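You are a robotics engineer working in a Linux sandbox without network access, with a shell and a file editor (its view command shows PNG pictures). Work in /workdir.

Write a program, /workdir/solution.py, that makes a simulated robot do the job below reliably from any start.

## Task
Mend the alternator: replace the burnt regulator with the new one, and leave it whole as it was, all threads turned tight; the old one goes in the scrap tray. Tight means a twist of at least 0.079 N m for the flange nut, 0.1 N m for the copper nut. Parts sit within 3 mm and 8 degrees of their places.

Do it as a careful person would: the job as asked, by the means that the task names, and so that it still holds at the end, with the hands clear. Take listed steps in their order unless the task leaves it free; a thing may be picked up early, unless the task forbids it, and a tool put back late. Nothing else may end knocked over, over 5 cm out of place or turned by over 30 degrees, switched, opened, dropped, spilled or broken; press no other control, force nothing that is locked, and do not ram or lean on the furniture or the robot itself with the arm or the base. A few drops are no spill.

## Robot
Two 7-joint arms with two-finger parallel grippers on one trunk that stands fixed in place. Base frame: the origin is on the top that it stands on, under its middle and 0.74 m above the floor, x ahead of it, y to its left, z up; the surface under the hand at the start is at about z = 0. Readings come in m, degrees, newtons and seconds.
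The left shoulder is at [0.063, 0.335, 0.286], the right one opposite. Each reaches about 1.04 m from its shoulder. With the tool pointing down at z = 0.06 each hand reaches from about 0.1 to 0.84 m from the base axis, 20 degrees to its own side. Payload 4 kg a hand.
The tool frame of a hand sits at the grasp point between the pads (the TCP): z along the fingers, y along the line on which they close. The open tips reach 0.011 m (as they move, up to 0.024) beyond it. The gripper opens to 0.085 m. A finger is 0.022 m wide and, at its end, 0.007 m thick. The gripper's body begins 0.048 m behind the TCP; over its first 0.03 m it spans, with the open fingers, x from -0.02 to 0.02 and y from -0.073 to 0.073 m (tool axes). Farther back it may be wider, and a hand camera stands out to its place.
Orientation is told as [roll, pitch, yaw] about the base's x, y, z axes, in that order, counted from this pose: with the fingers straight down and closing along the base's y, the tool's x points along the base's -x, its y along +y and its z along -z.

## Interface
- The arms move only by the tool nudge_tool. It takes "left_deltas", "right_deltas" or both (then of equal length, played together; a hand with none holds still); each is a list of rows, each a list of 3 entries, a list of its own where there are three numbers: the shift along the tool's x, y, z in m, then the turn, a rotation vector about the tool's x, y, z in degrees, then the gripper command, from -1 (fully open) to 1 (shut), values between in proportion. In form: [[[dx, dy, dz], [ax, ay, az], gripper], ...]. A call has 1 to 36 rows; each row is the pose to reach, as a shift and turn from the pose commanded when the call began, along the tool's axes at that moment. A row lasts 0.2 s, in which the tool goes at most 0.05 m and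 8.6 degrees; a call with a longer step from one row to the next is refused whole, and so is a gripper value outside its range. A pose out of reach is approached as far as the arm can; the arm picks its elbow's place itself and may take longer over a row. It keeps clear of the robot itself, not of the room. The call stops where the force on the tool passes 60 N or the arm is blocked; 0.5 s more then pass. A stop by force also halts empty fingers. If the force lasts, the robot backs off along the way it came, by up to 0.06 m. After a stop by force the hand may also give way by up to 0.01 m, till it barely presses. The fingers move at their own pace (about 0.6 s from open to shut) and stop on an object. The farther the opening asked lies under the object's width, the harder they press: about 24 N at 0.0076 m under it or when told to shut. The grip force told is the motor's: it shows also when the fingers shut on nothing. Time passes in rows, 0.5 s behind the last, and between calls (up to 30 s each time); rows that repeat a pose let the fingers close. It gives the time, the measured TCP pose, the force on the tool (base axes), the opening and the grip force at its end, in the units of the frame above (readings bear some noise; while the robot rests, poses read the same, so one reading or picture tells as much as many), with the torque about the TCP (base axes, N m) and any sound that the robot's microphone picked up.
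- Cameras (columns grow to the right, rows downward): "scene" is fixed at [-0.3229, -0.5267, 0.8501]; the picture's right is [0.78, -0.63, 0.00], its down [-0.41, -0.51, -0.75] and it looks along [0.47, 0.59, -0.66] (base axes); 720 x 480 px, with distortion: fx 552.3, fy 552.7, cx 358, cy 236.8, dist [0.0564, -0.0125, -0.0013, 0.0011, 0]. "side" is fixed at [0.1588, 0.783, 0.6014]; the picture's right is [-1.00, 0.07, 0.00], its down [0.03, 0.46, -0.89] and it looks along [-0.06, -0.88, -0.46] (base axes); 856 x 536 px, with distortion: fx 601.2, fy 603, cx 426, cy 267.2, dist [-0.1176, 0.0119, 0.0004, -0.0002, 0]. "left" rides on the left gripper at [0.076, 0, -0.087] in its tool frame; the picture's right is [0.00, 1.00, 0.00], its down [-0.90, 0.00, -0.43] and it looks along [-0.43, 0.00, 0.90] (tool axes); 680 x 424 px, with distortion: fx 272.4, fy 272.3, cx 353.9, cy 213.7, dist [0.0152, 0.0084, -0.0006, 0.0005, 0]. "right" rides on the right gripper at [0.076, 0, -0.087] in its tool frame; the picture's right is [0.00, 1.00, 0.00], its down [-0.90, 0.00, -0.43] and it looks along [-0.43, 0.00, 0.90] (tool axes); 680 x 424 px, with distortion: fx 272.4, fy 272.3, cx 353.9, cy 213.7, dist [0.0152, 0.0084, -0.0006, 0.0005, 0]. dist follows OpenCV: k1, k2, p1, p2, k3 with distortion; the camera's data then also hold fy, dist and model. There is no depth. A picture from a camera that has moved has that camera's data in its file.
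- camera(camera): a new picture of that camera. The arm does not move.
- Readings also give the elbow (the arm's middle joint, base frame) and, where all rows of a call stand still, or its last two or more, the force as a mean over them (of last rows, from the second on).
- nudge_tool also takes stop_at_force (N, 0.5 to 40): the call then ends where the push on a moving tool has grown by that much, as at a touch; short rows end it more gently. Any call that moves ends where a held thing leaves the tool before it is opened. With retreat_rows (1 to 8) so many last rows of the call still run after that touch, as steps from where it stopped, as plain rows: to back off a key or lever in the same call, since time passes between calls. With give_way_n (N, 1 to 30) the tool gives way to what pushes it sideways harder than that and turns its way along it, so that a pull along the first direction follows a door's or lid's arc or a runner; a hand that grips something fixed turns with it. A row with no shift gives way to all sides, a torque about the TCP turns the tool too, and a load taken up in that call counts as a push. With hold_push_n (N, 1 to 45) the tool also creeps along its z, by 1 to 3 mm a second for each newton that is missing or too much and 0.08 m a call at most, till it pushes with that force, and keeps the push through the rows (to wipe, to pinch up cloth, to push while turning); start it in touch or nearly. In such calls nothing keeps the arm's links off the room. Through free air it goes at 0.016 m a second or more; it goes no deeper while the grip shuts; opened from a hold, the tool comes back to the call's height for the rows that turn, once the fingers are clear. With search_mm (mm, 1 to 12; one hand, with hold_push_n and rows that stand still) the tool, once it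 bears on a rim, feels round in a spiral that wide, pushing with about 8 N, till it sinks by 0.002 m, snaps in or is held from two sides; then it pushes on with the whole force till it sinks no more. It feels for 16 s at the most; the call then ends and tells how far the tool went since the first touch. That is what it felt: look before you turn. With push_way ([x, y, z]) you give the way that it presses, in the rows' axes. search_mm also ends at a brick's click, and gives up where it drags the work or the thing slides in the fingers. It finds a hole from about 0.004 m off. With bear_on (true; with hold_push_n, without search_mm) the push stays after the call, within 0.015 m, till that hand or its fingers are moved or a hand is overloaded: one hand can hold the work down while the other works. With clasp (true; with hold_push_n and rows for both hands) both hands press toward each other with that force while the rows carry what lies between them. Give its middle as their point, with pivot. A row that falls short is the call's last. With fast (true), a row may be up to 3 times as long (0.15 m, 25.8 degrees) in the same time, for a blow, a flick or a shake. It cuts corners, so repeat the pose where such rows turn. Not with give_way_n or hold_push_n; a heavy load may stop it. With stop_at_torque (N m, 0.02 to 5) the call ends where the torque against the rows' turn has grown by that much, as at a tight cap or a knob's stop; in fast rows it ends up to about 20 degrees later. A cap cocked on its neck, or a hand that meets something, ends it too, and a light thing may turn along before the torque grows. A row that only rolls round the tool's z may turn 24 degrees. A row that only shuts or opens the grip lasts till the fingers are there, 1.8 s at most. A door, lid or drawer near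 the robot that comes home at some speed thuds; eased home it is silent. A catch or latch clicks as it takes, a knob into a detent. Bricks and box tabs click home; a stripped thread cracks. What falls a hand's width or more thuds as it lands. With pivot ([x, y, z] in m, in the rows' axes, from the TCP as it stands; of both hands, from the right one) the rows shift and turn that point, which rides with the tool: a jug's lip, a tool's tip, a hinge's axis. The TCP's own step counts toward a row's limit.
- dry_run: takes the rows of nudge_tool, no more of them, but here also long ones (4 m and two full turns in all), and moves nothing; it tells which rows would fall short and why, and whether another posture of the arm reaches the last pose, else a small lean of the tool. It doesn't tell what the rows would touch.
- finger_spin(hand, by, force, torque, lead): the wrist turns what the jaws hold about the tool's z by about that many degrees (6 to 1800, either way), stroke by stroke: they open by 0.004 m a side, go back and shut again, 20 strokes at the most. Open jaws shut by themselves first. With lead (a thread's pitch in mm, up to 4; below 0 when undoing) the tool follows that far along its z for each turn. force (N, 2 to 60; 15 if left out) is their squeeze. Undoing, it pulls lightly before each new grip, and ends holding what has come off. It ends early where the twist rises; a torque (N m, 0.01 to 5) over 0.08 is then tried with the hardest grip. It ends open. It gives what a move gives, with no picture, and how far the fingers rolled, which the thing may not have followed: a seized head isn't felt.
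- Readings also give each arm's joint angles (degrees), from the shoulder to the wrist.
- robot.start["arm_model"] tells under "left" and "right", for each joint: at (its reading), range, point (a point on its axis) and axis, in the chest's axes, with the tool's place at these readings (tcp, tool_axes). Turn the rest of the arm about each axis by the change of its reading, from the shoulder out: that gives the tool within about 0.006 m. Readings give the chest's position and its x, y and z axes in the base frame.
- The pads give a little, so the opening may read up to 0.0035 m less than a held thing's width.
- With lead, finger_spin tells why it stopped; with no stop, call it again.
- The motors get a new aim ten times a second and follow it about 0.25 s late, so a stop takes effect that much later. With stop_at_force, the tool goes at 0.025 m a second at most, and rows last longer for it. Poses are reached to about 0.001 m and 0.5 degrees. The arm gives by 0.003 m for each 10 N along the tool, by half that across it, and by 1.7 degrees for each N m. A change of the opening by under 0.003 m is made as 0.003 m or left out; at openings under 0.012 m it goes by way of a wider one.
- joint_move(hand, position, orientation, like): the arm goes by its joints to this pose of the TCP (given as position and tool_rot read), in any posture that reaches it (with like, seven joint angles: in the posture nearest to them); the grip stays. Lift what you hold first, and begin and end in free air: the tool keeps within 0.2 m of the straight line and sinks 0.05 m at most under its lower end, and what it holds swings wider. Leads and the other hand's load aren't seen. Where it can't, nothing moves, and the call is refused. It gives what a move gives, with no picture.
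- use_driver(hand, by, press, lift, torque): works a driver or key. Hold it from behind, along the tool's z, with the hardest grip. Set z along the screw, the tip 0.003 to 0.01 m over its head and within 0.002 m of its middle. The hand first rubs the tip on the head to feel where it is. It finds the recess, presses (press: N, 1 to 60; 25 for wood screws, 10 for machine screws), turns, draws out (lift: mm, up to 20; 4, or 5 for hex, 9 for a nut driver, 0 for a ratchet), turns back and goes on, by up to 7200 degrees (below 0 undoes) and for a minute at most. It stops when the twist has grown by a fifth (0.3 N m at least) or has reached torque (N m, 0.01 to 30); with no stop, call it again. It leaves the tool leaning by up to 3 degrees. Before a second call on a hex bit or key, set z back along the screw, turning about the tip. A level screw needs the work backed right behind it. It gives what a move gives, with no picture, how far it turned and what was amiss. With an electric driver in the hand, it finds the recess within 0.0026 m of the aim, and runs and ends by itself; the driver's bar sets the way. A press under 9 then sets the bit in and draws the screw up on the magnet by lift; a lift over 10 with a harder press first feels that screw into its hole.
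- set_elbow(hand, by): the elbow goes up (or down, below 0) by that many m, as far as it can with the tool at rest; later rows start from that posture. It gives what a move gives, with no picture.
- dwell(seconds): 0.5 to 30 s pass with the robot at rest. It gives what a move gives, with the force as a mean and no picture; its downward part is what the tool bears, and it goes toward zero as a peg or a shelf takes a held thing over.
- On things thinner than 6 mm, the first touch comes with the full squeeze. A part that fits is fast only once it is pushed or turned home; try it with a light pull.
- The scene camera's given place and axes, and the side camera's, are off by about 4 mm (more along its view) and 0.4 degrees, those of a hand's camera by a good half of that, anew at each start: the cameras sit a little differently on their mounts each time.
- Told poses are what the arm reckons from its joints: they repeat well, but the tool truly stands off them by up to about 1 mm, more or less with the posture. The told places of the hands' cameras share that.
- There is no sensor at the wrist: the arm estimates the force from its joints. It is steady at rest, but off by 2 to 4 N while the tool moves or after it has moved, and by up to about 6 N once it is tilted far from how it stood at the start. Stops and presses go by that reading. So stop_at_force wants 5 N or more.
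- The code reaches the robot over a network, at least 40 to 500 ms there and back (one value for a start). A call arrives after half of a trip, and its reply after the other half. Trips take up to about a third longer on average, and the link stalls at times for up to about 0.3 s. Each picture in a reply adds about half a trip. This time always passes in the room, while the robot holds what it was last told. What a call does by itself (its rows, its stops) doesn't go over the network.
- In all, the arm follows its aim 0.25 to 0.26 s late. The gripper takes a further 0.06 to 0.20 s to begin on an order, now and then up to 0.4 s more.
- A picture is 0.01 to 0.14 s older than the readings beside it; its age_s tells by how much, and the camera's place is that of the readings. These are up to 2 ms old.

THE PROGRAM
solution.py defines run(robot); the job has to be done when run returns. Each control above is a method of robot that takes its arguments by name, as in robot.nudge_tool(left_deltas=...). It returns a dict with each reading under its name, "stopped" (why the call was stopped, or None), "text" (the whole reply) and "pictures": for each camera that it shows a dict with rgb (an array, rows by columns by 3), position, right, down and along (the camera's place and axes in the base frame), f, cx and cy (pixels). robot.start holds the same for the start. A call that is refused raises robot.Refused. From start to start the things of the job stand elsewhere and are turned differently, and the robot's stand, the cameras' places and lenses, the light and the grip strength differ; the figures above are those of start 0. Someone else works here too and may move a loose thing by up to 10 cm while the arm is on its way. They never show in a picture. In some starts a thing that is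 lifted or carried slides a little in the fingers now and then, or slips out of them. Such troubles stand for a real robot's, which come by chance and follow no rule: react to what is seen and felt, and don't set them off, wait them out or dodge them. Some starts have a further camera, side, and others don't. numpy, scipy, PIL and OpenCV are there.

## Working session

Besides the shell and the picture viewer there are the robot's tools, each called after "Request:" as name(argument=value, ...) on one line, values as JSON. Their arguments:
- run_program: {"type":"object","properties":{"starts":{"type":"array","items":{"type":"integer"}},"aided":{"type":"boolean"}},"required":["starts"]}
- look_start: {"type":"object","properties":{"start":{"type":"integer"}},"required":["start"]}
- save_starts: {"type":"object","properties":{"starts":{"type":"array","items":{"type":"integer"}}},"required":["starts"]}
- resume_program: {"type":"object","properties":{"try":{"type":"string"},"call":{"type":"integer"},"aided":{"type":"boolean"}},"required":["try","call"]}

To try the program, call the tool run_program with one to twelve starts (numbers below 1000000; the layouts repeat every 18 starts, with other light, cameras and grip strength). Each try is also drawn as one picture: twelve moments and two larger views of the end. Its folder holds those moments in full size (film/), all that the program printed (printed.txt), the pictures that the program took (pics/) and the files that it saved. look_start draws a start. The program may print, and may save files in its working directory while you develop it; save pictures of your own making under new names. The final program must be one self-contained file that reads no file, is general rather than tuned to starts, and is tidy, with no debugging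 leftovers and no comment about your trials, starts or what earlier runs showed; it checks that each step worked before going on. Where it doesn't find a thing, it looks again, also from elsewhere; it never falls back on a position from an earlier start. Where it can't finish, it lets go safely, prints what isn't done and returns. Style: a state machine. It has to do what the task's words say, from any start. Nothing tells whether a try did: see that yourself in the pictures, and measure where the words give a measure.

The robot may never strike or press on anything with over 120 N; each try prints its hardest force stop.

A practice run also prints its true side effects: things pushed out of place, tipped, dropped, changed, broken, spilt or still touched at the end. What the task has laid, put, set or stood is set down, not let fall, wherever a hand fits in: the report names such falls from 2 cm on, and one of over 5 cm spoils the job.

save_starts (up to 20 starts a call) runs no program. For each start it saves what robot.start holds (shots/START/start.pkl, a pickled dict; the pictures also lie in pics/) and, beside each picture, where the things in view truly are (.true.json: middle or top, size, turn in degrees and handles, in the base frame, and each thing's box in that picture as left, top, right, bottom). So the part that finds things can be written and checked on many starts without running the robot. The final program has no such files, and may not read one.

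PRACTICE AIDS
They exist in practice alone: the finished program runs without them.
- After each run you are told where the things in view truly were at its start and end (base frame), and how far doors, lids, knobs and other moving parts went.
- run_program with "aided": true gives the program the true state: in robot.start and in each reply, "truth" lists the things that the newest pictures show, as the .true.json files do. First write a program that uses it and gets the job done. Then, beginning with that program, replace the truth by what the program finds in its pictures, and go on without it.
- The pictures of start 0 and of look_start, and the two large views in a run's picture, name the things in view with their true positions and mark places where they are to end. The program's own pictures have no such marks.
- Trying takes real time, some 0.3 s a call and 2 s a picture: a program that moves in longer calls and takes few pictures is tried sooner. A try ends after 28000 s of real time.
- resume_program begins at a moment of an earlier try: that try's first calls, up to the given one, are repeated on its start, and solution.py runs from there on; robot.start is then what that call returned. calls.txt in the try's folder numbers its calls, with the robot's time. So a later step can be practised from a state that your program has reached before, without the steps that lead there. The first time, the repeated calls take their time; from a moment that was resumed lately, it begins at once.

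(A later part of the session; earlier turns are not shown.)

```bash
cd /workdir; ls; wc -l src/*.py dev/*.py; cat src/a_geometry.py src/b_things.py
```

```text
dev
pics
runs
shots
solution.py
src
start0
tmp
   181 src/a_geometry.py
   155 src/b_things.py
   201 src/c_vision.py
   122 src/d_arm.py
   160 src/e_bench.py
   387 src/f_job.py
    30 dev/aid.py
    33 dev/ba1.py
    23 dev/e1.py
    19 dev/e10.py
    13 dev/e11.py
    19 dev/e2.py
    21 dev/e3.py
    27 dev/e4.py
    20 dev/e5.py
    25 dev/e6.py
    27 dev/e7.py
    32 dev/e8.py
    47 dev/e9.py
    90 dev/edge0.py
    16 dev/felt.py
    15 dev/g1.py
    15 dev/g2.py
    28 dev/g3.py
    32 dev/h.py
    22 dev/lay.py
   133 dev/lib0.py
    67 dev/lib1.py
    53 dev/log.py
    15 dev/m1.py
    27 dev/mont.py
    15 dev/t1.py
    19 dev/t2.py
    42 dev/t3.py
    12 dev/t4.py
    33 dev/vis0.py
  2176 total
"""Mend the alternator: take it apart, swap the regulator and build it up again.

Lengths are millimetres and angles degrees; poses are 4 x 4 matrices in the base frame.
A hand's frame has its origin at the TCP, z up along the fingers and x toward its camera.
A part's frame has its origin in the part's underside.
"""
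import collections
import enum
import itertools
import math
from dataclasses import dataclass
from functools import cache, cached_property

import cv2
import numpy as np
from scipy.optimize import least_squares
from scipy.spatial import ConvexHull
from scipy.spatial.transform import Rotation


class Trouble(Exception):
    """A step has not worked."""


class Dropped(Trouble):
    """The fingers have lost what they held."""


# ---------------------------------------------------------------------------- geometry

def wrap(angle):
    return (angle + 180) % 360 - 180


def motion(shift=(0, 0, 0), turn=(0, 0, 0)):
    pose = np.eye(4)
    pose[:3, :3] = Rotation.from_rotvec(turn, degrees=True).as_matrix()
    pose[:3, 3] = shift
    return pose


def frame(x=0, y=0, z=0, yaw=0):
    return motion((x, y, z), (0, 0, yaw))


def inverse(pose):
    return np.linalg.inv(pose)


def apply(pose, points):
    return np.asarray(points) @ pose[:3, :3].T + pose[:3, 3]


def turn_of(pose):
    return Rotation.from_matrix(pose[:3, :3]).as_rotvec(degrees=True)


def yaw_of(pose):
    return math.degrees(math.atan2(pose[1, 0] - pose[0, 1], pose[0, 0] + pose[1, 1]))


def lean_of(pose):
    return turn_of(pose @ frame(yaw=-yaw_of(pose)))


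def raised(pose, by):
    return frame(z=by) @ pose


def at_height(pose, z):
    return raised(pose, z - pose[2, 3])


def apart(one, other):
    """The level distance between two poses."""
    return math.dist(one[:2, 3], other[:2, 3])


def circle(x, y, radius, count, start=0, end=360):
    angles = np.radians(np.linspace(start, end, count, endpoint=end - start < 360))
    return np.c_[x + radius * np.cos(angles), y + radius * np.sin(angles)]


def level(outline, z):
    return np.c_[outline, np.full(len(outline), float(z))]


def lattice(*axes):
    return np.stack(np.meshgrid(*axes, indexing="ij"), -1).reshape(-1, len(axes))


def between(start, end, spacing):
    count = max(1, int(np.linalg.norm(np.subtract(end, start)) / spacing))
    return np.linspace(start, end, 2 * count + 1)[1::2]


class Solid:
    """A convex body, spanned by its corners."""

    def __init__(self, corners):
        self.corners = np.asarray(corners, float)
        self.hull = ConvexHull(self.corners)
        planes = np.unique(self.hull.equations.round(4) + 0.0, axis=0).astype(np.float32)
        self.normals, self.offsets = planes[:, :3], planes[:, 3]

    def moved(self, pose):
        return Solid(apply(pose, self.corners))

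    def gap(self, points):
        """How far the points at least lie outside."""
        return (points @ self.normals.T + self.offsets).max(-1)

    def blocks(self, eye, points, swell=0.0):
        """Whether the body, swollen by so much, stands between the eye and each point."""
        height = (self.normals @ eye + self.offsets - swell).astype(np.float32)
        climb = (points - eye).astype(np.float32) @ self.normals.T
        crossing = -height / np.where(climb == 0, 1e-9, climb)
        enter = np.where(climb < 0, crossing, 0).max(-1)
        leave = np.where(climb >= 0, crossing, 1).min(-1)
        return np.maximum(enter, 0) < np.minimum(leave, 1)

    def skin(self, spacing):
        pairs = {tuple(sorted(pair)) for face in self.hull.simplices
                 for pair in itertools.combinations(face, 2)}
        lines = [between(self.corners[a], self.corners[b], spacing) for a, b in pairs]
        return np.vstack([self.corners, *lines])


def box(xs, ys, zs):
    return Solid(lattice(xs, ys, zs))


def column(outline, bottom, top):
    return Solid(np.vstack([level(outline, bottom), level(outline, top)]))


class Shape:
    """How a thing looks: the solids that hide things, and the edges that show."""

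    def __init__(self, spacing=1.5):
        self.spacing = spacing
        self.solids, self.barrels, self.points, self.tangents = [], [], [], []

    def line(self, *corners):
        for start, end in zip(corners, corners[1:]):
            points, way = between(start, end, self.spacing), np.subtract(end, start)
            self.points.extend(points)
            self.tangents.extend([way / np.linalg.norm(way)] * len(points))
        return self

    def ring(self, x, y, radius, z):
        count = max(16, int(2 * math.pi * radius / self.spacing))
        self.points.extend(level(circle(x, y, radius, count), z))
        self.tangents.extend(level(circle(0, 0, 1, count, 90, 450), 0))
        return self

    def cylinder(self, x, y, radius, bottom, top):
        self.solids.append(column(circle(x, y, radius, 20), bottom, top))
        self.barrels.append((x, y, radius, bottom, top))
        return self.ring(x, y, radius, bottom).ring(x, y, radius, top)

    def block(self, xs, ys, zs):
        self.solids.append(box(xs, ys, zs))
        outline = lattice(xs, ys)[[0, 1, 3, 2, 0]]
        for corner in outline[:4]:
            self.line((*corner, zs[0]), (*corner, zs[1]))
        return self.line(*level(outline, zs[0])).line(*level(outline, zs[1]))

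    def edges(self, eye):
        """Points on the edges that are seen from the eye, and the edges' ways there."""
        sides = Shape(self.spacing)
        for x, y, radius, bottom, top in self.barrels:
            toward = math.degrees(math.atan2(eye[1] - y, eye[0] - x))
            aside = math.degrees(math.acos(min(1, radius / math.dist(eye[:2], (x, y)))))
            for spot in circle(x, y, radius, 2, toward - aside, toward + aside):
                sides.line((*spot, bottom), (*spot, top))
        points = np.array(self.points + sides.points)
        shown = np.ones(len(points), bool)
        for solid in self.solids:
            shown &= ~solid.blocks(eye, points + (0, 0, 0.3), swell=-0.1)
        return points[shown], np.array(self.tangents + sides.tangents)[shown]


# ---------------------------------------------------------------------------- the things

STUDS = ((-26.4, 39.9), (-26.4, -39.9))
TERMINAL = (34.6, 30.0)
COVER_SEAT, COVER_TOP, HUB_TOP = 129.0, 161.0, 134.0
COVER_SLOTS = (10, -10, -30, -50, -70, -90, -150, -170, 170, 150, 95, 75)
COVER_LABEL = (21.2, 46.2)
TRAY_FLOOR, TRAY_RIM = 4.0, 30.0
LEAFLET_FRONT, LEAFLET_HEIGHT, LEAFLET_SLOPE = -96.5, 265.0, 0.6


def cover_shape(z=0.0):
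    shape = Shape(2.5).cylinder(0, 0, 64.3, z, z + 32).cylinder(0, 0, 13.6, z + 32, z + 48)
    for yaw, side in itertools.product(COVER_SLOTS, (-1, 1)):
        shape.line(*apply(frame(yaw=yaw), [(25, 1.9 * side, z + 32), (53, 3.2 * side, z + 32)]))
    return shape


def nut_shape(flange, flats, bore, height, x=0.0, y=0.0, z=0.0, shape=None):
    shape = (shape or Shape(1.0)).ring(x, y, flange / 2, z + 1)
    shape.solids.append(column(circle(x, y, flats / 2, 12), z, z + height))
    return shape.ring(x, y, flats / 2 - 0.1, z + height).ring(x, y, bore / 2, z + height)


def whole_shape():
    """The alternator's top with all parts on it."""
    shape = cover_shape(COVER_SEAT).cylinder(*TERMINAL, 10.5, COVER_TOP, COVER_TOP + 12)
    for stud in STUDS:
        nut_shape(14, 10, 6, 8.5, *stud, COVER_TOP, shape)
    return nut_shape(17, 13, 8, 9, *TERMINAL, COVER_TOP + 12, shape)


def regulator_shape():
    shape = (Shape().block((-17.6, 8.8), (-21.6, 21.6), (0, 16.3))
             .block((-29.4, -16), (-10.5, 10.5), (2, 13))
             .block((7, 16.5), (-7, 7), (2, 18))
             .block((-5.2, 5.2), (-40, 40), (0, 9)))
    for y in (-40, 40):
        shape.cylinder(0, y, 6.4, 0, 24).ring(0, y, 3.5, 24)
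    for y in np.arange(-3, 4) * 5.8:
        shape.block((-15.6, 6.5), (y - 0.7, y + 0.7), (16.3, 21.6))
    return shape


def guard_shape():
    outline = np.vstack([circle(0, 0, 12.4, 16, -112, 112), [(-17.5, 6.2), (-17.5, -6.2)]])
    wall = circle(0, 0, 12.4, 14, -95, 95)
    shape = Shape().line(*level([*outline, outline[0]], 23)).line(*level(wall, 0))
    shape.solids += [column(outline, 21, 23), column(wall, 0, 23)]
    return shape


def tray_shape():
    corners = lattice((-60, 60), (-80, 80))[[0, 1, 3, 2, 0]]
    return Shape(6).line(*level(corners, TRAY_RIM))


def on_leaflet(spots):
    y, z = np.array(spots, float).T
    return np.c_[LEAFLET_FRONT + LEAFLET_SLOPE * z, y, z]


ALTERNATOR_SOLIDS = (box((-76, 76), (-101, 101), (0, 12)), box((-18, 18), (-94, 94), (0, 50)),
                     column(circle(0, 0, 67, 16), 0, 178),
                     column(circle(*TERMINAL, 11, 8), 0, 188))
TRAY_WALLS = tuple([box((56 * side, 61 * side), (-81, 81), (0, TRAY_RIM)) for side in (-1, 1)]
                   + [box((-61, 61), (76 * side, 81 * side), (0, TRAY_RIM)) for side in (-1, 1)])
TRAY_SOLID = box((-61, 61), (-81, 81), (0, TRAY_RIM))
LEAFLET_SOLID = Solid([(x, y, z) for y in (-211, 211) for x, z in (
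    (LEAFLET_FRONT, 0), (LEAFLET_FRONT + LEAFLET_SLOPE * LEAFLET_HEIGHT, LEAFLET_HEIGHT),
    (97, LEAFLET_HEIGHT), (97, 0))])
POST_SOLIDS = (column(circle(0, 0, 50, 12), 0, 75), box((-112, 74), (-28, 28), (65, 105)),
               column(circle(-73, 0, 37, 8), 70, 125),
               Solid(np.vstack([level(circle(4, 0, 25, 8), 100),
                                level(circle(-186, 0, 25, 8), 800)])))


def finger_reach(opening):
    """How far the fingertips stand beyond the TCP."""
    return 24 - 57 + math.sqrt(57 ** 2 - (opening / 2 - 5) ** 2)


def finger_solids(opening):
    tip, solids = -finger_reach(opening), [box((-20, 20), (-22, 22), (48, 90))]
    for side in (-1, 1):
        inner = opening / 2 * side
        solids += [box((-11, 11), (inner, inner + 7.5 * side), (tip, tip + 38)),
                   box((-11, 11), (inner + 5 * side, inner + 15 * side), (tip + 17, tip + 45)),
                   Solid(np.vstack([
                       lattice((-19, 19), (inner + 4 * side, inner + 30 * side), (tip + 38,)),
                       lattice((-19, 19), (10 * side, 73 * side), (74, 88))]))]
    return solids


WRIST_SOLIDS = (column(circle(0, 0, 43, 10), 88, 330), box((57, 103), (-22, 22), (77, 120)),
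                box((30, 93), (-48, 48), (136, 168)), box((-58, -35), (-21, 21), (84, 126)))


# ---------------------------------------------------------------------------- colours

def ramp(values, low, high):
    return np.clip((values - low) / (high - low), 0, 1)


def dark(r, g, b):
    return 1 - ramp(np.maximum(np.maximum(r, g), b), 0.4, 0.55)


def red(r, g, b):
    return ramp((r - np.maximum(g, b)) / (r + 0.1), 0.12, 0.3) * ramp((b - g) / (r + 0.1), -0.2, -0.1)


def yellow(r, g, b):
    return ramp((g - b) / (r + 0.1), 0.2, 0.35)


def blue(r, g, b):
    return ramp((b - np.maximum(r, g)) / (b + 0.1), 0.08, 0.2)


@dataclass
class Pattern:
    """Spots of a thing that have a colour, and spots about it that have not."""
    colour: object
    inside: np.ndarray
    outside: np.ndarray
    blur: float
    yaws: tuple = (0,)


def cover_pattern(top):
    inside = np.vstack([circle(0, 0, 18, 6), circle(0, 0, 40, 10), circle(0, 0, 58, 20)])
    return Pattern(dark, level(inside, top), level(circle(0, 0, 74, 24), top), 3)


LEAFLET_PATTERN = Pattern(
    red, on_leaflet([(163, 180), (140, 170), (112, 175), (18, 173), (-12, 169), (18, 97), (-12, 93),
                     (152, 96), (124, 91), (24, 32), (2, 23), (-22, 28), (-94, 64), (-94, 22),
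                     (-172, 64), (-172, 22)]),
    on_leaflet([(190, 185), (70, 178), (-55, 175), (70, 100), (-55, 100), (190, 100), (70, 28),
                (-62, 35), (-133, 42), (-200, 42), (140, 148), (2, 146), (-133, 90), (140, 65)]),
    3, tuple(range(-60, 61, 4)))
TRAY_PATTERN = Pattern(
    yellow, level(lattice((-48, -24, 0, 24, 48), (-68, -34, 0, 34, 68)), 20),
    level(np.vstack([lattice((-70, 70), range(-70, 71, 28)), lattice(range(-50, 51, 25), (-90, 90))]), 20),
    3, tuple(range(-90, 90, 6)))
REGULATOR_PATTERN = Pattern(
    blue, np.vstack([level(lattice((-15, -4, 7), (-19, -9, 0, 9, 19)), 14),
                     level(lattice((-26, -21), (-7, 0, 7)), 12), [(12, 0, 16)],
                     level(lattice((-2, 2), (-31, -26, 26, 31)), 8)]),
    level([(-35, 0), (22, 0), *lattice((-25, 15), (-17, 17)), *lattice((-14, 12), (-30, 30)),
           (0, -50), (0, 50)], 8),
    1, tuple(range(-180, 180, 10)))
```

```bash
cd /workdir; cat src/c_vision.py src/d_arm.py
```

```text
# ---------------------------------------------------------------------------- vision

class Picture:
    """A picture from a hand's camera, with its colours taken relative to the table's white."""

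    def __init__(self, data, arm):
        self.arm, self.hand, self.opening = arm, arm.pose.copy(), arm.opening
        axes = np.array([data["right"], data["down"], data["along"]], float).T
        self.told = motion(1000 * np.array(data["position"], float),
                           Rotation.from_matrix(axes).as_rotvec(degrees=True))
        self.focus = np.array([data["f"], data.get("fy", data["f"])])
        self.centre = np.array([data["cx"], data["cy"]])
        self.distortion = np.array(data.get("dist", np.zeros(5)), float)
        rgb = np.asarray(data["rgb"], np.float32)[..., :3]
        some = rgb[::4, ::4].reshape(-1, 3)
        grey = some[some.min(1) >= 0.7 * some.max(1)]
        white = np.median(grey[grey.sum(1) >= np.percentile(grey.sum(1), 65)], axis=0)
        self.tone = cv2.GaussianBlur(rgb / white, (0, 0), 0.6)
        self.size = np.array(rgb.shape[1::-1])

    @property
    def camera(self):
        return self.told @ self.arm.mount_error

    @property
    def eye(self):
        return self.camera[:3, 3]

    def project(self, points, camera=None):
        x, y, z = np.moveaxis(apply(inverse(self.camera if camera is None else camera), points), -1, 0)
        x, y = x / np.maximum(z, 1e-3), y / np.maximum(z, 1e-3)
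        k1, k2, p1, p2, k3 = self.distortion
        r2 = np.minimum(x * x + y * y, 3)
        scale = 1 + r2 * (k1 + r2 * (k2 + r2 * k3)) + 2 * np.clip(p1 * y + p2 * x, -0.1, 0.1)
        return np.stack([x * scale + p2 * r2, y * scale + p1 * r2], -1) * self.focus + self.centre

    def sight_lines(self, pixels):
        flat = ((pixels - self.centre) / self.focus).reshape(-1, 1, 2)
        flat = cv2.undistortPoints(flat, np.eye(3), self.distortion).reshape(-1, 2)
        return level(flat, 1) @ self.camera[:3, :3].T

    def clear(self, screens=(), margin=2):
        """The pixels that show neither the fingers nor any of these solids."""
        covered = np.zeros(self.size[::-1], np.uint8)
        if screens:
            columns, rows = (np.arange(1, size, 3) for size in self.size)
            ends = self.eye + 3000 * self.sight_lines(lattice(rows, columns)[:, ::-1])
            hit = np.any([solid.blocks(self.eye, ends, swell=2) for solid in screens], axis=0)
            covered = cv2.resize(hit.reshape(len(rows), -1).astype(np.uint8), tuple(self.size),
                                 interpolation=cv2.INTER_NEAREST)
        for solid in finger_solids(self.opening):
            corners = self.project(apply(self.hand, solid.corners)).round().astype(np.int32)
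            cv2.fillConvexPoly(covered, cv2.convexHull(corners), 1)
        covered[[0, -1]] = covered[:, [0, -1]] = 1
        return cv2.dilate(covered, np.ones((2 * margin + 1,) * 2, np.uint8)) == 0

    def at(self, image, pixels):
        columns, rows = np.moveaxis(np.clip(pixels + 0.5, 0, self.size - 1).astype(int), -1, 0)
        return image[rows, columns]

    def colour(self, test, blur):
        return cv2.GaussianBlur(test(*np.moveaxis(self.tone, -1, 0)), (0, 0), blur)

    def nearest_edges(self, pixels, normals, reach):
        """How far along each normal the nearest strong edge lies, and how distinct it is."""
        steps = np.arange(-reach - 1, reach + 1.01, 0.25)
        across = pixels[:, None] + steps[:, None] * normals[:, None]
        along = normals[:, None, ::-1] * (1, -1)
        profile = sum(cv2.remap(self.tone, (across + side * along).astype(np.float32), None,
                                cv2.INTER_CUBIC) for side in (-1, 0, 1)) / 3
        slope = np.linalg.norm(profile[:, 4:] - profile[:, :-4], axis=2)
        slope /= np.sqrt(profile.mean((1, 2)) + 0.02)[:, None]
        before, here, after, steps = slope[:, :-2], slope[:, 1:-1], slope[:, 2:], steps[3:-3]
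        peaks = (here >= before) & (here > after)
        best = np.arange(len(pixels)), (peaks * here * np.exp(-(steps / reach) ** 2)).argmax(1)
        bend = np.minimum(before[best] - 2 * here[best] + after[best], -1e-6)
        shift = np.clip(0.5 * (before[best] - after[best]) / bend, -1, 1)
        return steps[best[1]] + 0.25 * shift, peaks[best] * ramp(here[best], 0.02, 0.1)


def find_pattern(pictures, pattern, xs, ys, screens=(), z=0.0, yaws=None):
    """The pose among those given at which the pattern agrees best, and how well (0 to 1)."""
    spots, places = np.vstack([pattern.inside, pattern.outside]), level(lattice(xs, ys), z)
    layers = []
    for picture in pictures:
        clear = picture.clear(screens, margin=4)
        layers.append((picture, np.dstack([picture.colour(pattern.colour, pattern.blur) * clear, clear])))
    best = (-1, None)
    for yaw in pattern.yaws if yaws is None else yaws:
        points = places[:, None] + apply(frame(yaw=yaw), spots)
        sums = sum(picture.at(layer, picture.project(points)) for picture, layer in layers)
        share = sums[..., 0] / np.maximum(sums[..., 1], 1)
        score = share[:, :len(pattern.inside)].mean(1) - share[:, len(pattern.inside):].mean(1)
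        if score.max() > best[0]:
            best = (score.max(), frame(*places[score.argmax()], yaw))
    return best[1], best[0]


def search(pictures, pattern, area, step, screens=(), z=0.0):
    """Looks for a pattern over an area (x from, x to, y from, y to), first coarsely, then finely."""
    pose, _ = find_pattern(pictures, pattern, np.arange(*area[:2], step), np.arange(*area[2:], step),
                           screens, z)
    near = np.linspace(-1.5, 1.5, 13)
    yaws = yaw_of(pose) + near * (pattern.yaws[1] - pattern.yaws[0]) if len(pattern.yaws) > 1 else None
    return find_pattern(pictures, pattern, pose[0, 3] + step * near, pose[1, 3] + step * near,
                        screens, z, yaws)


def shown_edges(picture, shape, pose, clear):
    """The shape's edge points that the picture shows, their pixels and the normals there."""
    points, tangents = shape.edges(apply(inverse(pose), picture.eye))
    pixels = picture.project(apply(pose, points))
    way = picture.project(apply(pose, points + tangents)) - pixels
    length = np.linalg.norm(way, axis=1)
    shown = picture.at(clear, pixels) & (length > 0.2)
    return points[shown], pixels[shown], way[shown, ::-1] * (1, -1) / length[shown, None]


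def fit_edges(pictures, shape, pose, slack, reaches=(4, 3, 2, 1.5), screens=(), calibrate=False):
    """Moves a shape until its edges lie on those of the pictures.

    slack tells how uncertain the pose is along and about each of its own axes. With calibrate,
    the camera's place on the hand is mended too. Gives the pose and the share of edges found.
    """
    arm, guess = pictures[0].arm, pose
    slack = np.r_[slack, (3, 3, 3, 0.4, 0.4, 0.4) if calibrate else np.zeros(6)]
    free, values, share = slack > 0, np.zeros(12), 0.0
    first_error = arm.mount_error
    clears = [picture.clear(screens) for picture in pictures]

    def unpack(scaled):
        values[free] = scaled * slack[free]
        return guess @ motion(values[:3], values[3:6]), first_error @ motion(values[6:9], values[9:])

    def misses(scaled, marks):
        trial, error = unpack(scaled)
        return np.concatenate([
            ((picture.project(apply(trial, points), picture.told @ error) - pixels) * normals).sum(1)
            for picture, points, pixels, normals in marks])

    def costs(scaled, marks, weights, scale):
        miss = misses(scaled, marks) / scale
        tamed = scale * np.sign(miss) * np.sqrt(np.log1p(miss * miss))
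        return np.r_[weights * tamed, 0.1 * math.sqrt(len(miss) / len(marks)) * scaled]

    scaled = np.zeros(free.sum())
    for reach in reaches:
        marks, weights = [], []
        for picture, clear in zip(pictures, clears):
            points, pixels, normals = shown_edges(picture, shape, pose, clear)
            if len(points) >= 12:
                offsets, distinct = picture.nearest_edges(pixels, normals, reach)
                marks.append((picture, points, pixels + offsets[:, None] * normals, normals))
                weights.extend(distinct)
        if not marks:
            return pose, 0.0
        weights = np.array(weights)
        scaled = least_squares(costs, scaled, args=(marks, weights, max(0.35, reach / 4)), max_nfev=8).x
        share = np.mean((weights > 0.25) & (np.abs(misses(scaled, marks)) < 0.9))
        pose, arm.mount_error = unpack(scaled)
    return pose, float(share)


def bare_table(pictures, cells, screens):
    """Which cells of the table are seen with nothing on them."""
    seen, marked = np.zeros(len(cells), bool), np.zeros(len(cells), bool)
    for picture in pictures:
        tone = cv2.GaussianBlur(picture.tone, (0, 0), 1.0)
        bright = tone.mean(2)
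        slope = np.hypot(*np.gradient(bright)) / (bright + 0.1)
        plain = (slope < 0.035) & (bright > 0.3) & (np.ptp(tone, axis=2) < 0.4 * bright)
        pixels = picture.project(cells)
        shown = picture.at(picture.clear(screens, margin=6), pixels)
        seen |= shown
        marked |= shown & ~picture.at(cv2.erode(plain.astype(np.uint8), np.ones((3, 3))) > 0, pixels)
    return seen & ~marked


def cover_yaw(pictures, pose, marks):
    """The cover's pose, turned to where these bright marks on it show best."""
    turns = [pose @ frame(yaw=yaw) for yaw in range(360)]
    points = np.array([apply(turn, marks) for turn in turns])
    score = sum(picture.at((1 - picture.colour(dark, 3)) * picture.clear(), picture.project(points))
                for picture in pictures)
    return turns[int(np.argmax(score.sum(1)))]


def calibrate(close, far, guess):
    """Finds the alternator and the camera's true place on the hand from views all round it."""
    arm, (x, y) = close[0].arm, guess[:2, 3]
    arm.mount_error = np.eye(4)
    middles = [search([picture], cover_pattern(COVER_TOP), (x - 24, x + 24, y - 24, y + 24), 3)[0][:2, 3]
               for picture in close]
    terms = np.vstack([np.c_[np.eye(2), -picture.hand[:2, :2]] for picture in close])
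    x, y, *shift = np.linalg.lstsq(terms, np.ravel(middles), rcond=None)[0]
    arm.mount_error = motion((inverse(close[0].told) @ close[0].hand)[:3, :2] @ shift)
    pose = cover_yaw(close, frame(x, y), [*level(STUDS, COVER_TOP + 6), (*COVER_LABEL, COVER_TOP)])
    return fit_edges(close + far, whole_shape(), pose, (3, 3, 0, 0, 0, 5),
                     (7, 5, 4, 3, 2, 1.5, 1.5), calibrate=True)


# ---------------------------------------------------------------------------- the arms

SHUT, WIDE = 0.0, 85.0
TOOL_AXES = np.array([1, -1, -1])
WRIST_HEIGHT, WRIST_LIMIT, NEAREST, FARTHEST = 310, 150, 250, 715


class Arm:
    """One arm: its readings and its moves."""

    def __init__(self, robot, side):
        self.robot, self.side = robot, side
        self.sign = 1 if side == "left" else -1
        self.shoulder = np.array([60.0, 330.0 * self.sign, 286.0])
        self.mount_error = np.eye(4)
        self.read(robot.start)
        self.aim, self.jaws = self.pose, WIDE

    def read(self, reply):
        turn = Rotation.from_euler("xyz", reply[f"{self.side}_tool_rot"], degrees=True)
        self.pose = motion(1000 * np.array(reply[f"{self.side}_position"], float),
                           turn.as_rotvec(degrees=True)) @ frame(yaw=180)
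        self.opening = 1000 * reply[f"{self.side}_width"]
        self.stopped = reply.get("stopped")
        last_joint = -self.sign * reply[f"{self.side}_joint angles"][6]
        self.wrist = last_joint + wrap(self.wrist_at(self.pose) - last_joint)

    def look(self):
        return Picture(self.robot.camera(camera=self.side)["pictures"][self.side], self)

    def bearing(self, pose):
        x, y = pose[:2, 3] - self.shoulder[:2]
        return math.degrees(math.atan2(y, x))

    def wrist_at(self, pose):
        return wrap(yaw_of(pose) - self.bearing(pose))

    def with_wrist(self, pose, wrist):
        return frame(*pose[:3, 3], self.bearing(pose) + wrist)

    def reaches(self, pose):
        span = math.dist(apply(pose, (0, 0, WRIST_HEIGHT)), self.shoulder)
        return NEAREST <= span <= FARTHEST + 1 and abs(self.wrist_at(pose)) <= WRIST_LIMIT + 1

    def under_ceiling(self, pose):
        """The pose, lowered as far as the arm's length asks."""
        rest = math.sqrt(max(0.0, FARTHEST ** 2 - math.dist(pose[:2, 3], self.shoulder[:2]) ** 2))
        return at_height(pose, min(pose[2, 3], self.shoulder[2] - WRIST_HEIGHT + rest))

    def line(self, start, end, step=45.0, turn_step=8.0):
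        """Poses on a straight line, turning the way that the wrist allows."""
        turn = self.wrist_at(end) - self.wrist_at(start) + self.bearing(end) - self.bearing(start)
        shift, lean = end[:3, 3] - start[:3, 3], lean_of(end) - lean_of(start)
        count = math.ceil(max(0.1, np.linalg.norm(shift) / step, math.hypot(turn, *lean) / turn_step))
        return [motion(start[:3, 3] + share * shift, lean_of(start) + share * lean)
                @ frame(yaw=yaw_of(start) + share * turn) for share in np.arange(1, count + 1) / count]

    def lines(self, corners, step=45.0, turn_step=8.0):
        return [pose for start, end in zip(corners, corners[1:])
                for pose in self.line(start, end, step, turn_step)]

    def rows(self, poses, jaws):
        rows, last = [], np.zeros(3)
        for pose, width in zip(poses, jaws):
            step = inverse(self.aim) @ pose
            turn = turn_of(step)
            if np.linalg.norm(turn - last) > 180:
                turn *= 1 - 360 / np.linalg.norm(turn)
            last = turn
            rows.append([(step[:3, 3] * TOOL_AXES / 1000).tolist(), (turn * TOOL_AXES).tolist(),
                         float(np.clip(1 - 2 * width / WIDE, -1, 1))])
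        return {f"{self.side}_deltas": rows}

    def can_follow(self, poses):
        some = poses[::-1][::math.ceil(len(poses) / 30)][::-1]
        return "every row is in reach" in self.robot.dry_run(**self.rows(some, [self.jaws] * len(some)))

    def play(self, poses, jaws=None, touching=False, **options):
        """Runs through the poses with the jaws so wide at each; tells whether the last was reached."""
        jaws = jaws or [self.jaws] * len(poses)
        for first in range(0, len(poses), 36):
            some, widths = poses[first:first + 36], jaws[first:first + 36]
            self.read(self.robot.nudge_tool(**self.rows(some, widths), **options))
            self.jaws, miss = widths[-1], inverse(some[-1]) @ self.pose
            if self.stopped or np.linalg.norm(miss[:3, 3]) > 8:
                self.aim = self.pose
                return False
            self.aim = some[-1] if touching else some[-1] @ motion(0.4 * miss[:3, 3], 0.4 * turn_of(miss))
        return True

    def go(self, pose, step=45.0, **options):
        return self.play(self.line(self.aim, pose, step) + [pose], **options)

    def feel(self, pose, step=3.0, force=8.0):
        """Goes slowly to a pose, or to the first touch on the way."""
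        return self.go(pose, step, touching=True, stop_at_force=force)

    def set_jaws(self, width):
        self.play([self.aim], [width], touching=True)

    @staticmethod
    def rolled(start, turn, rise=0.0):
        count = max(1, math.ceil(abs(turn) / 23.5))
        return [start @ frame(z=rise * share, yaw=turn * share)
                for share in np.arange(1, count + 1) / count]

    def roll(self, turn, rise=0.0):
        return self.play(self.rolled(self.aim, turn, rise), touching=True)

    def regrip(self, turn, opening, at=None):
        """Opens, goes to a pose close by if one is given, rolls and shuts again."""
        poses = [self.aim] if at is None else [self.aim, at]
        poses += self.rolled(poses[-1], turn)
        return self.play(poses + poses[-1:], [opening] * len(poses) + [SHUT], touching=True)

    def spin(self, turn, lead, torque):
        """Lets the wrist turn a nut; tells whether the twist has stopped it."""
        self.read(self.robot.finger_spin(hand=self.side, by=turn, lead=lead, torque=torque))
        self.aim, self.jaws = self.pose, self.opening
        return bool(self.stopped)
```

```bash
cd /workdir; cat src/e_bench.py
```

```text
# ---------------------------------------------------------------------------- the bench

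@dataclass(eq=False)
class Grasp:
    """Where the hand takes a part, in the part's frame."""
    pose: np.ndarray
    width: float
    opening: float
    fits: bool = True

    def leaning(self, by):
        """The same grasp, leant over the fingertips' lower corner."""
        corner = frame(math.copysign(11, by), 0, -finger_reach(self.width))
        pose = self.pose @ frame(x=-math.copysign(4, by)) @ corner @ motion(turn=(0, by, 0)) @ inverse(corner)
        return Grasp(pose, self.width, self.opening, fits=False)


@dataclass(eq=False)
class Kind:
    """What parts of one kind share. travel is the way from clear of the studs to the seat."""
    shape: Shape
    bodies: tuple
    grasps: list
    travel: float
    symmetry: int = 360
    pitch: float = 0.0
    thread: float = 0.0

    @cached_property
    def skin(self):
        return np.vstack([body.skin(8) for body in self.bodies])


def round_kind(shape, radius, height, width, grip_height, travel, **more):
    symmetry = more.get("symmetry", 360)
    yaws = range(30, 390, 60 if symmetry == 60 else 15)
    return Kind(shape, (column(circle(0, 0, radius, 12), 0, height),),
                [Grasp(frame(z=grip_height, yaw=yaw), width, width + 14) for yaw in yaws], travel, **more)


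FLANGE_NUT = round_kind(nut_shape(14, 10, 6, 8.5), 7, 8.5, 10.1, 26.5, 18, symmetry=60, pitch=1.0, thread=6.3)
COPPER_NUT = round_kind(nut_shape(17, 13, 8, 9), 8.5, 9, 12.9, 26.5, 20, symmetry=60, pitch=1.25, thread=7.5)
BUSH = round_kind(Shape(1.0).cylinder(0, 0, 10.5, 0, 12).ring(0, 0, 4.5, 12), 10.5, 12, 20.9, 26, 32,
                  symmetry=15)
COVER = round_kind(cover_shape(), 66, 48, 27.1, 57, 64)
GUARD = Kind(guard_shape(), (box((-17.5, 12.5), (-12.5, 12.5), (0, 23)),),
             [Grasp(frame(2, 0, 35, yaw), 24.7, 40) for yaw in (0, 180)], 27)
REGULATOR = Kind(
    regulator_shape(), (box((-29.4, 16.5), (-21.6, 21.6), (0, 22)), box((-6.4, 6.4), (-46.4, 46.4), (0, 24))),
    [Grasp(frame(-20, 0, 25, yaw), 43.9, 57) for yaw in (0, 180)]
    + [Grasp(frame(-6.4, 0, 25, yaw), 46, 60, fits=False) for yaw in (90, 270)]
    + [Grasp(frame(-4.4, y, 25, yaw), 26.4, 40, fits=False) for y in (-24, 24) for yaw in (90, 270)], 45)


class Place(enum.Enum):
    SEAT, HAND, TABLE, TRAY, UNKNOWN = range(5)


@dataclass(eq=False)
class Part:
    name: str
    kind: Kind
    seat: np.ndarray
    place: Place = Place.SEAT
    pose: np.ndarray = None
    rise: float = None


@cache
def hand_skin(opening):
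    return np.vstack([solid.skin(8) for solid in (*finger_solids(opening), *WRIST_SOLIDS)])


def gap(poses, points, obstacles):
    """The least distance from the obstacles that the points keep at all these poses."""
    points = np.vstack([apply(pose, points) for pose in poses]).astype(np.float32)
    low, high = points.min(0) - 30, points.max(0) + 30
    return min([solid.gap(points).min() for solid in obstacles
                if (solid.corners.max(0) > low).all() and (solid.corners.min(0) < high).all()] + [30])


class Bench:
    """What is known of the table and of what stands on it."""
    CELL = 4
    XS, YS = np.arange(-40, 541, CELL), np.arange(-420, 421, CELL)
    CELLS = level(lattice(XS, YS), 0)

    def __init__(self, parts):
        self.parts = parts
        self.alternator = self.leaflet = self.tray = self.bare = None
        self.kept_free = []

    def landmarks(self, alternator=True):
        """The big things, as far as they have been found."""
        solids = [*POST_SOLIDS, *(column(circle(60, y, 58, 12), 0, 340) for y in (-330, 330))]
        if alternator and self.alternator is not None:
            solids += [solid.moved(self.alternator) for solid in ALTERNATOR_SOLIDS]
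        if self.leaflet is not None:
            solids.append(LEAFLET_SOLID.moved(self.leaflet))
        if self.tray is not None:
            solids += [wall.moved(self.tray) for wall in TRAY_WALLS]
        return solids

    def lying(self, but=None):
        return [body.moved(part.pose) for part in self.parts for body in part.kind.bodies
                if part.place in (Place.TABLE, Place.TRAY) and part is not but]

    def obstacles(self, but=None, alternator=True):
        return self.landmarks(alternator) + self.lying(but)

    def room(self, arm, pose, opening, obstacles):
        """How clear the hand stays when it comes straight down to this pose."""
        if not (arm.reaches(pose) and arm.reaches(raised(pose, 60))):
            return -1
        return gap([raised(pose, by) for by in (0, 25, 60)], hand_skin(round(opening)), obstacles)

    def spots(self, arm, part, near):
        """Bare places for a part, the handiest first: for each, the poses in which it fits there."""
        free = self.bare.copy()
        for solid in self.obstacles(but=part) + self.kept_free + [TRAY_SOLID.moved(self.tray)]:
            free &= solid.gap(self.CELLS + (0, 0, 4)) > 0
        free = np.pad(free.reshape(len(self.XS), -1), 1).astype(np.uint8)
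        distance = self.CELL * cv2.distanceTransform(free, cv2.DIST_L2, 5)[1:-1, 1:-1]
        steps, yaws = self.CELL * np.arange(-17, 18), np.arange(0, 360, 15)
        spare = []
        for yaw in yaws:
            about = apply(frame(yaw=-yaw), level(lattice(steps, steps), 4))
            footprint = np.any([body.gap(about) < 1 for body in part.kind.bodies], axis=0)
            spare.append(cv2.erode(distance, footprint.reshape(len(steps), -1).astype(np.uint8)).ravel())
        spare, places = np.array(spare), self.CELLS[:, :2]
        span = np.linalg.norm(places - arm.shoulder[:2], axis=1)
        cost = np.linalg.norm(places - near[:2, 3], axis=1) - 12 * np.minimum(spare.max(0), 38)
        usable = ((spare.max(0) >= 8) & (span > NEAREST + 10) & (span < FARTHEST - 30)
                  & (places[:, 0] > 20) & (np.abs(places[:, 1]) <= arm.shoulder[1] + 10))
        while usable.any():
            best = np.where(usable, cost, np.inf).argmin()
            usable &= np.linalg.norm(places - places[best], axis=1) > 15
            enough = spare[:, best] >= max(8, min(24, spare[:, best].max() - 4))
            yield [frame(*places[best], yaw=yaw) for yaw in yaws[enough]]

    def way(self, arm, goal, load=()):
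        """A clear way up, across and down to the goal, as low as can be."""
        start, obstacles = arm.aim, self.obstacles()
        points = np.vstack([hand_skin(round(max(arm.opening, arm.jaws))), *load])
        lowest = max(start[2, 3], goal[2, 3])
        heights = np.arange(lowest, max(lowest, 400) + 1, 15)
        middle = frame(*(start[:3, 3] + goal[:3, 3]) / 2)
        for margin, ahead, z in itertools.product((10, 3), (None, 50, 110), heights):
            hubs = [] if ahead is None else [
                arm.with_wrist(frame(x=ahead) @ middle, arm.wrist_at(end)) for end in (start, goal)]
            corners = [at_height(corner, z) for corner in (start, *hubs, goal)]
            across = [arm.under_ceiling(pose) for pose in corners[:1] + arm.lines(corners, 22, 16)]
            if all(map(arm.reaches, across[1:])) and gap(across, points, obstacles) >= margin:
                across = [arm.under_ceiling(pose) for pose in corners[:1] + arm.lines(corners, 35, 7.5)]
                poses = arm.lines([start, *across, goal])
                if arm.can_follow(poses):
                    return poses + [goal]
        raise Trouble("there is no clear way for the arm")
```

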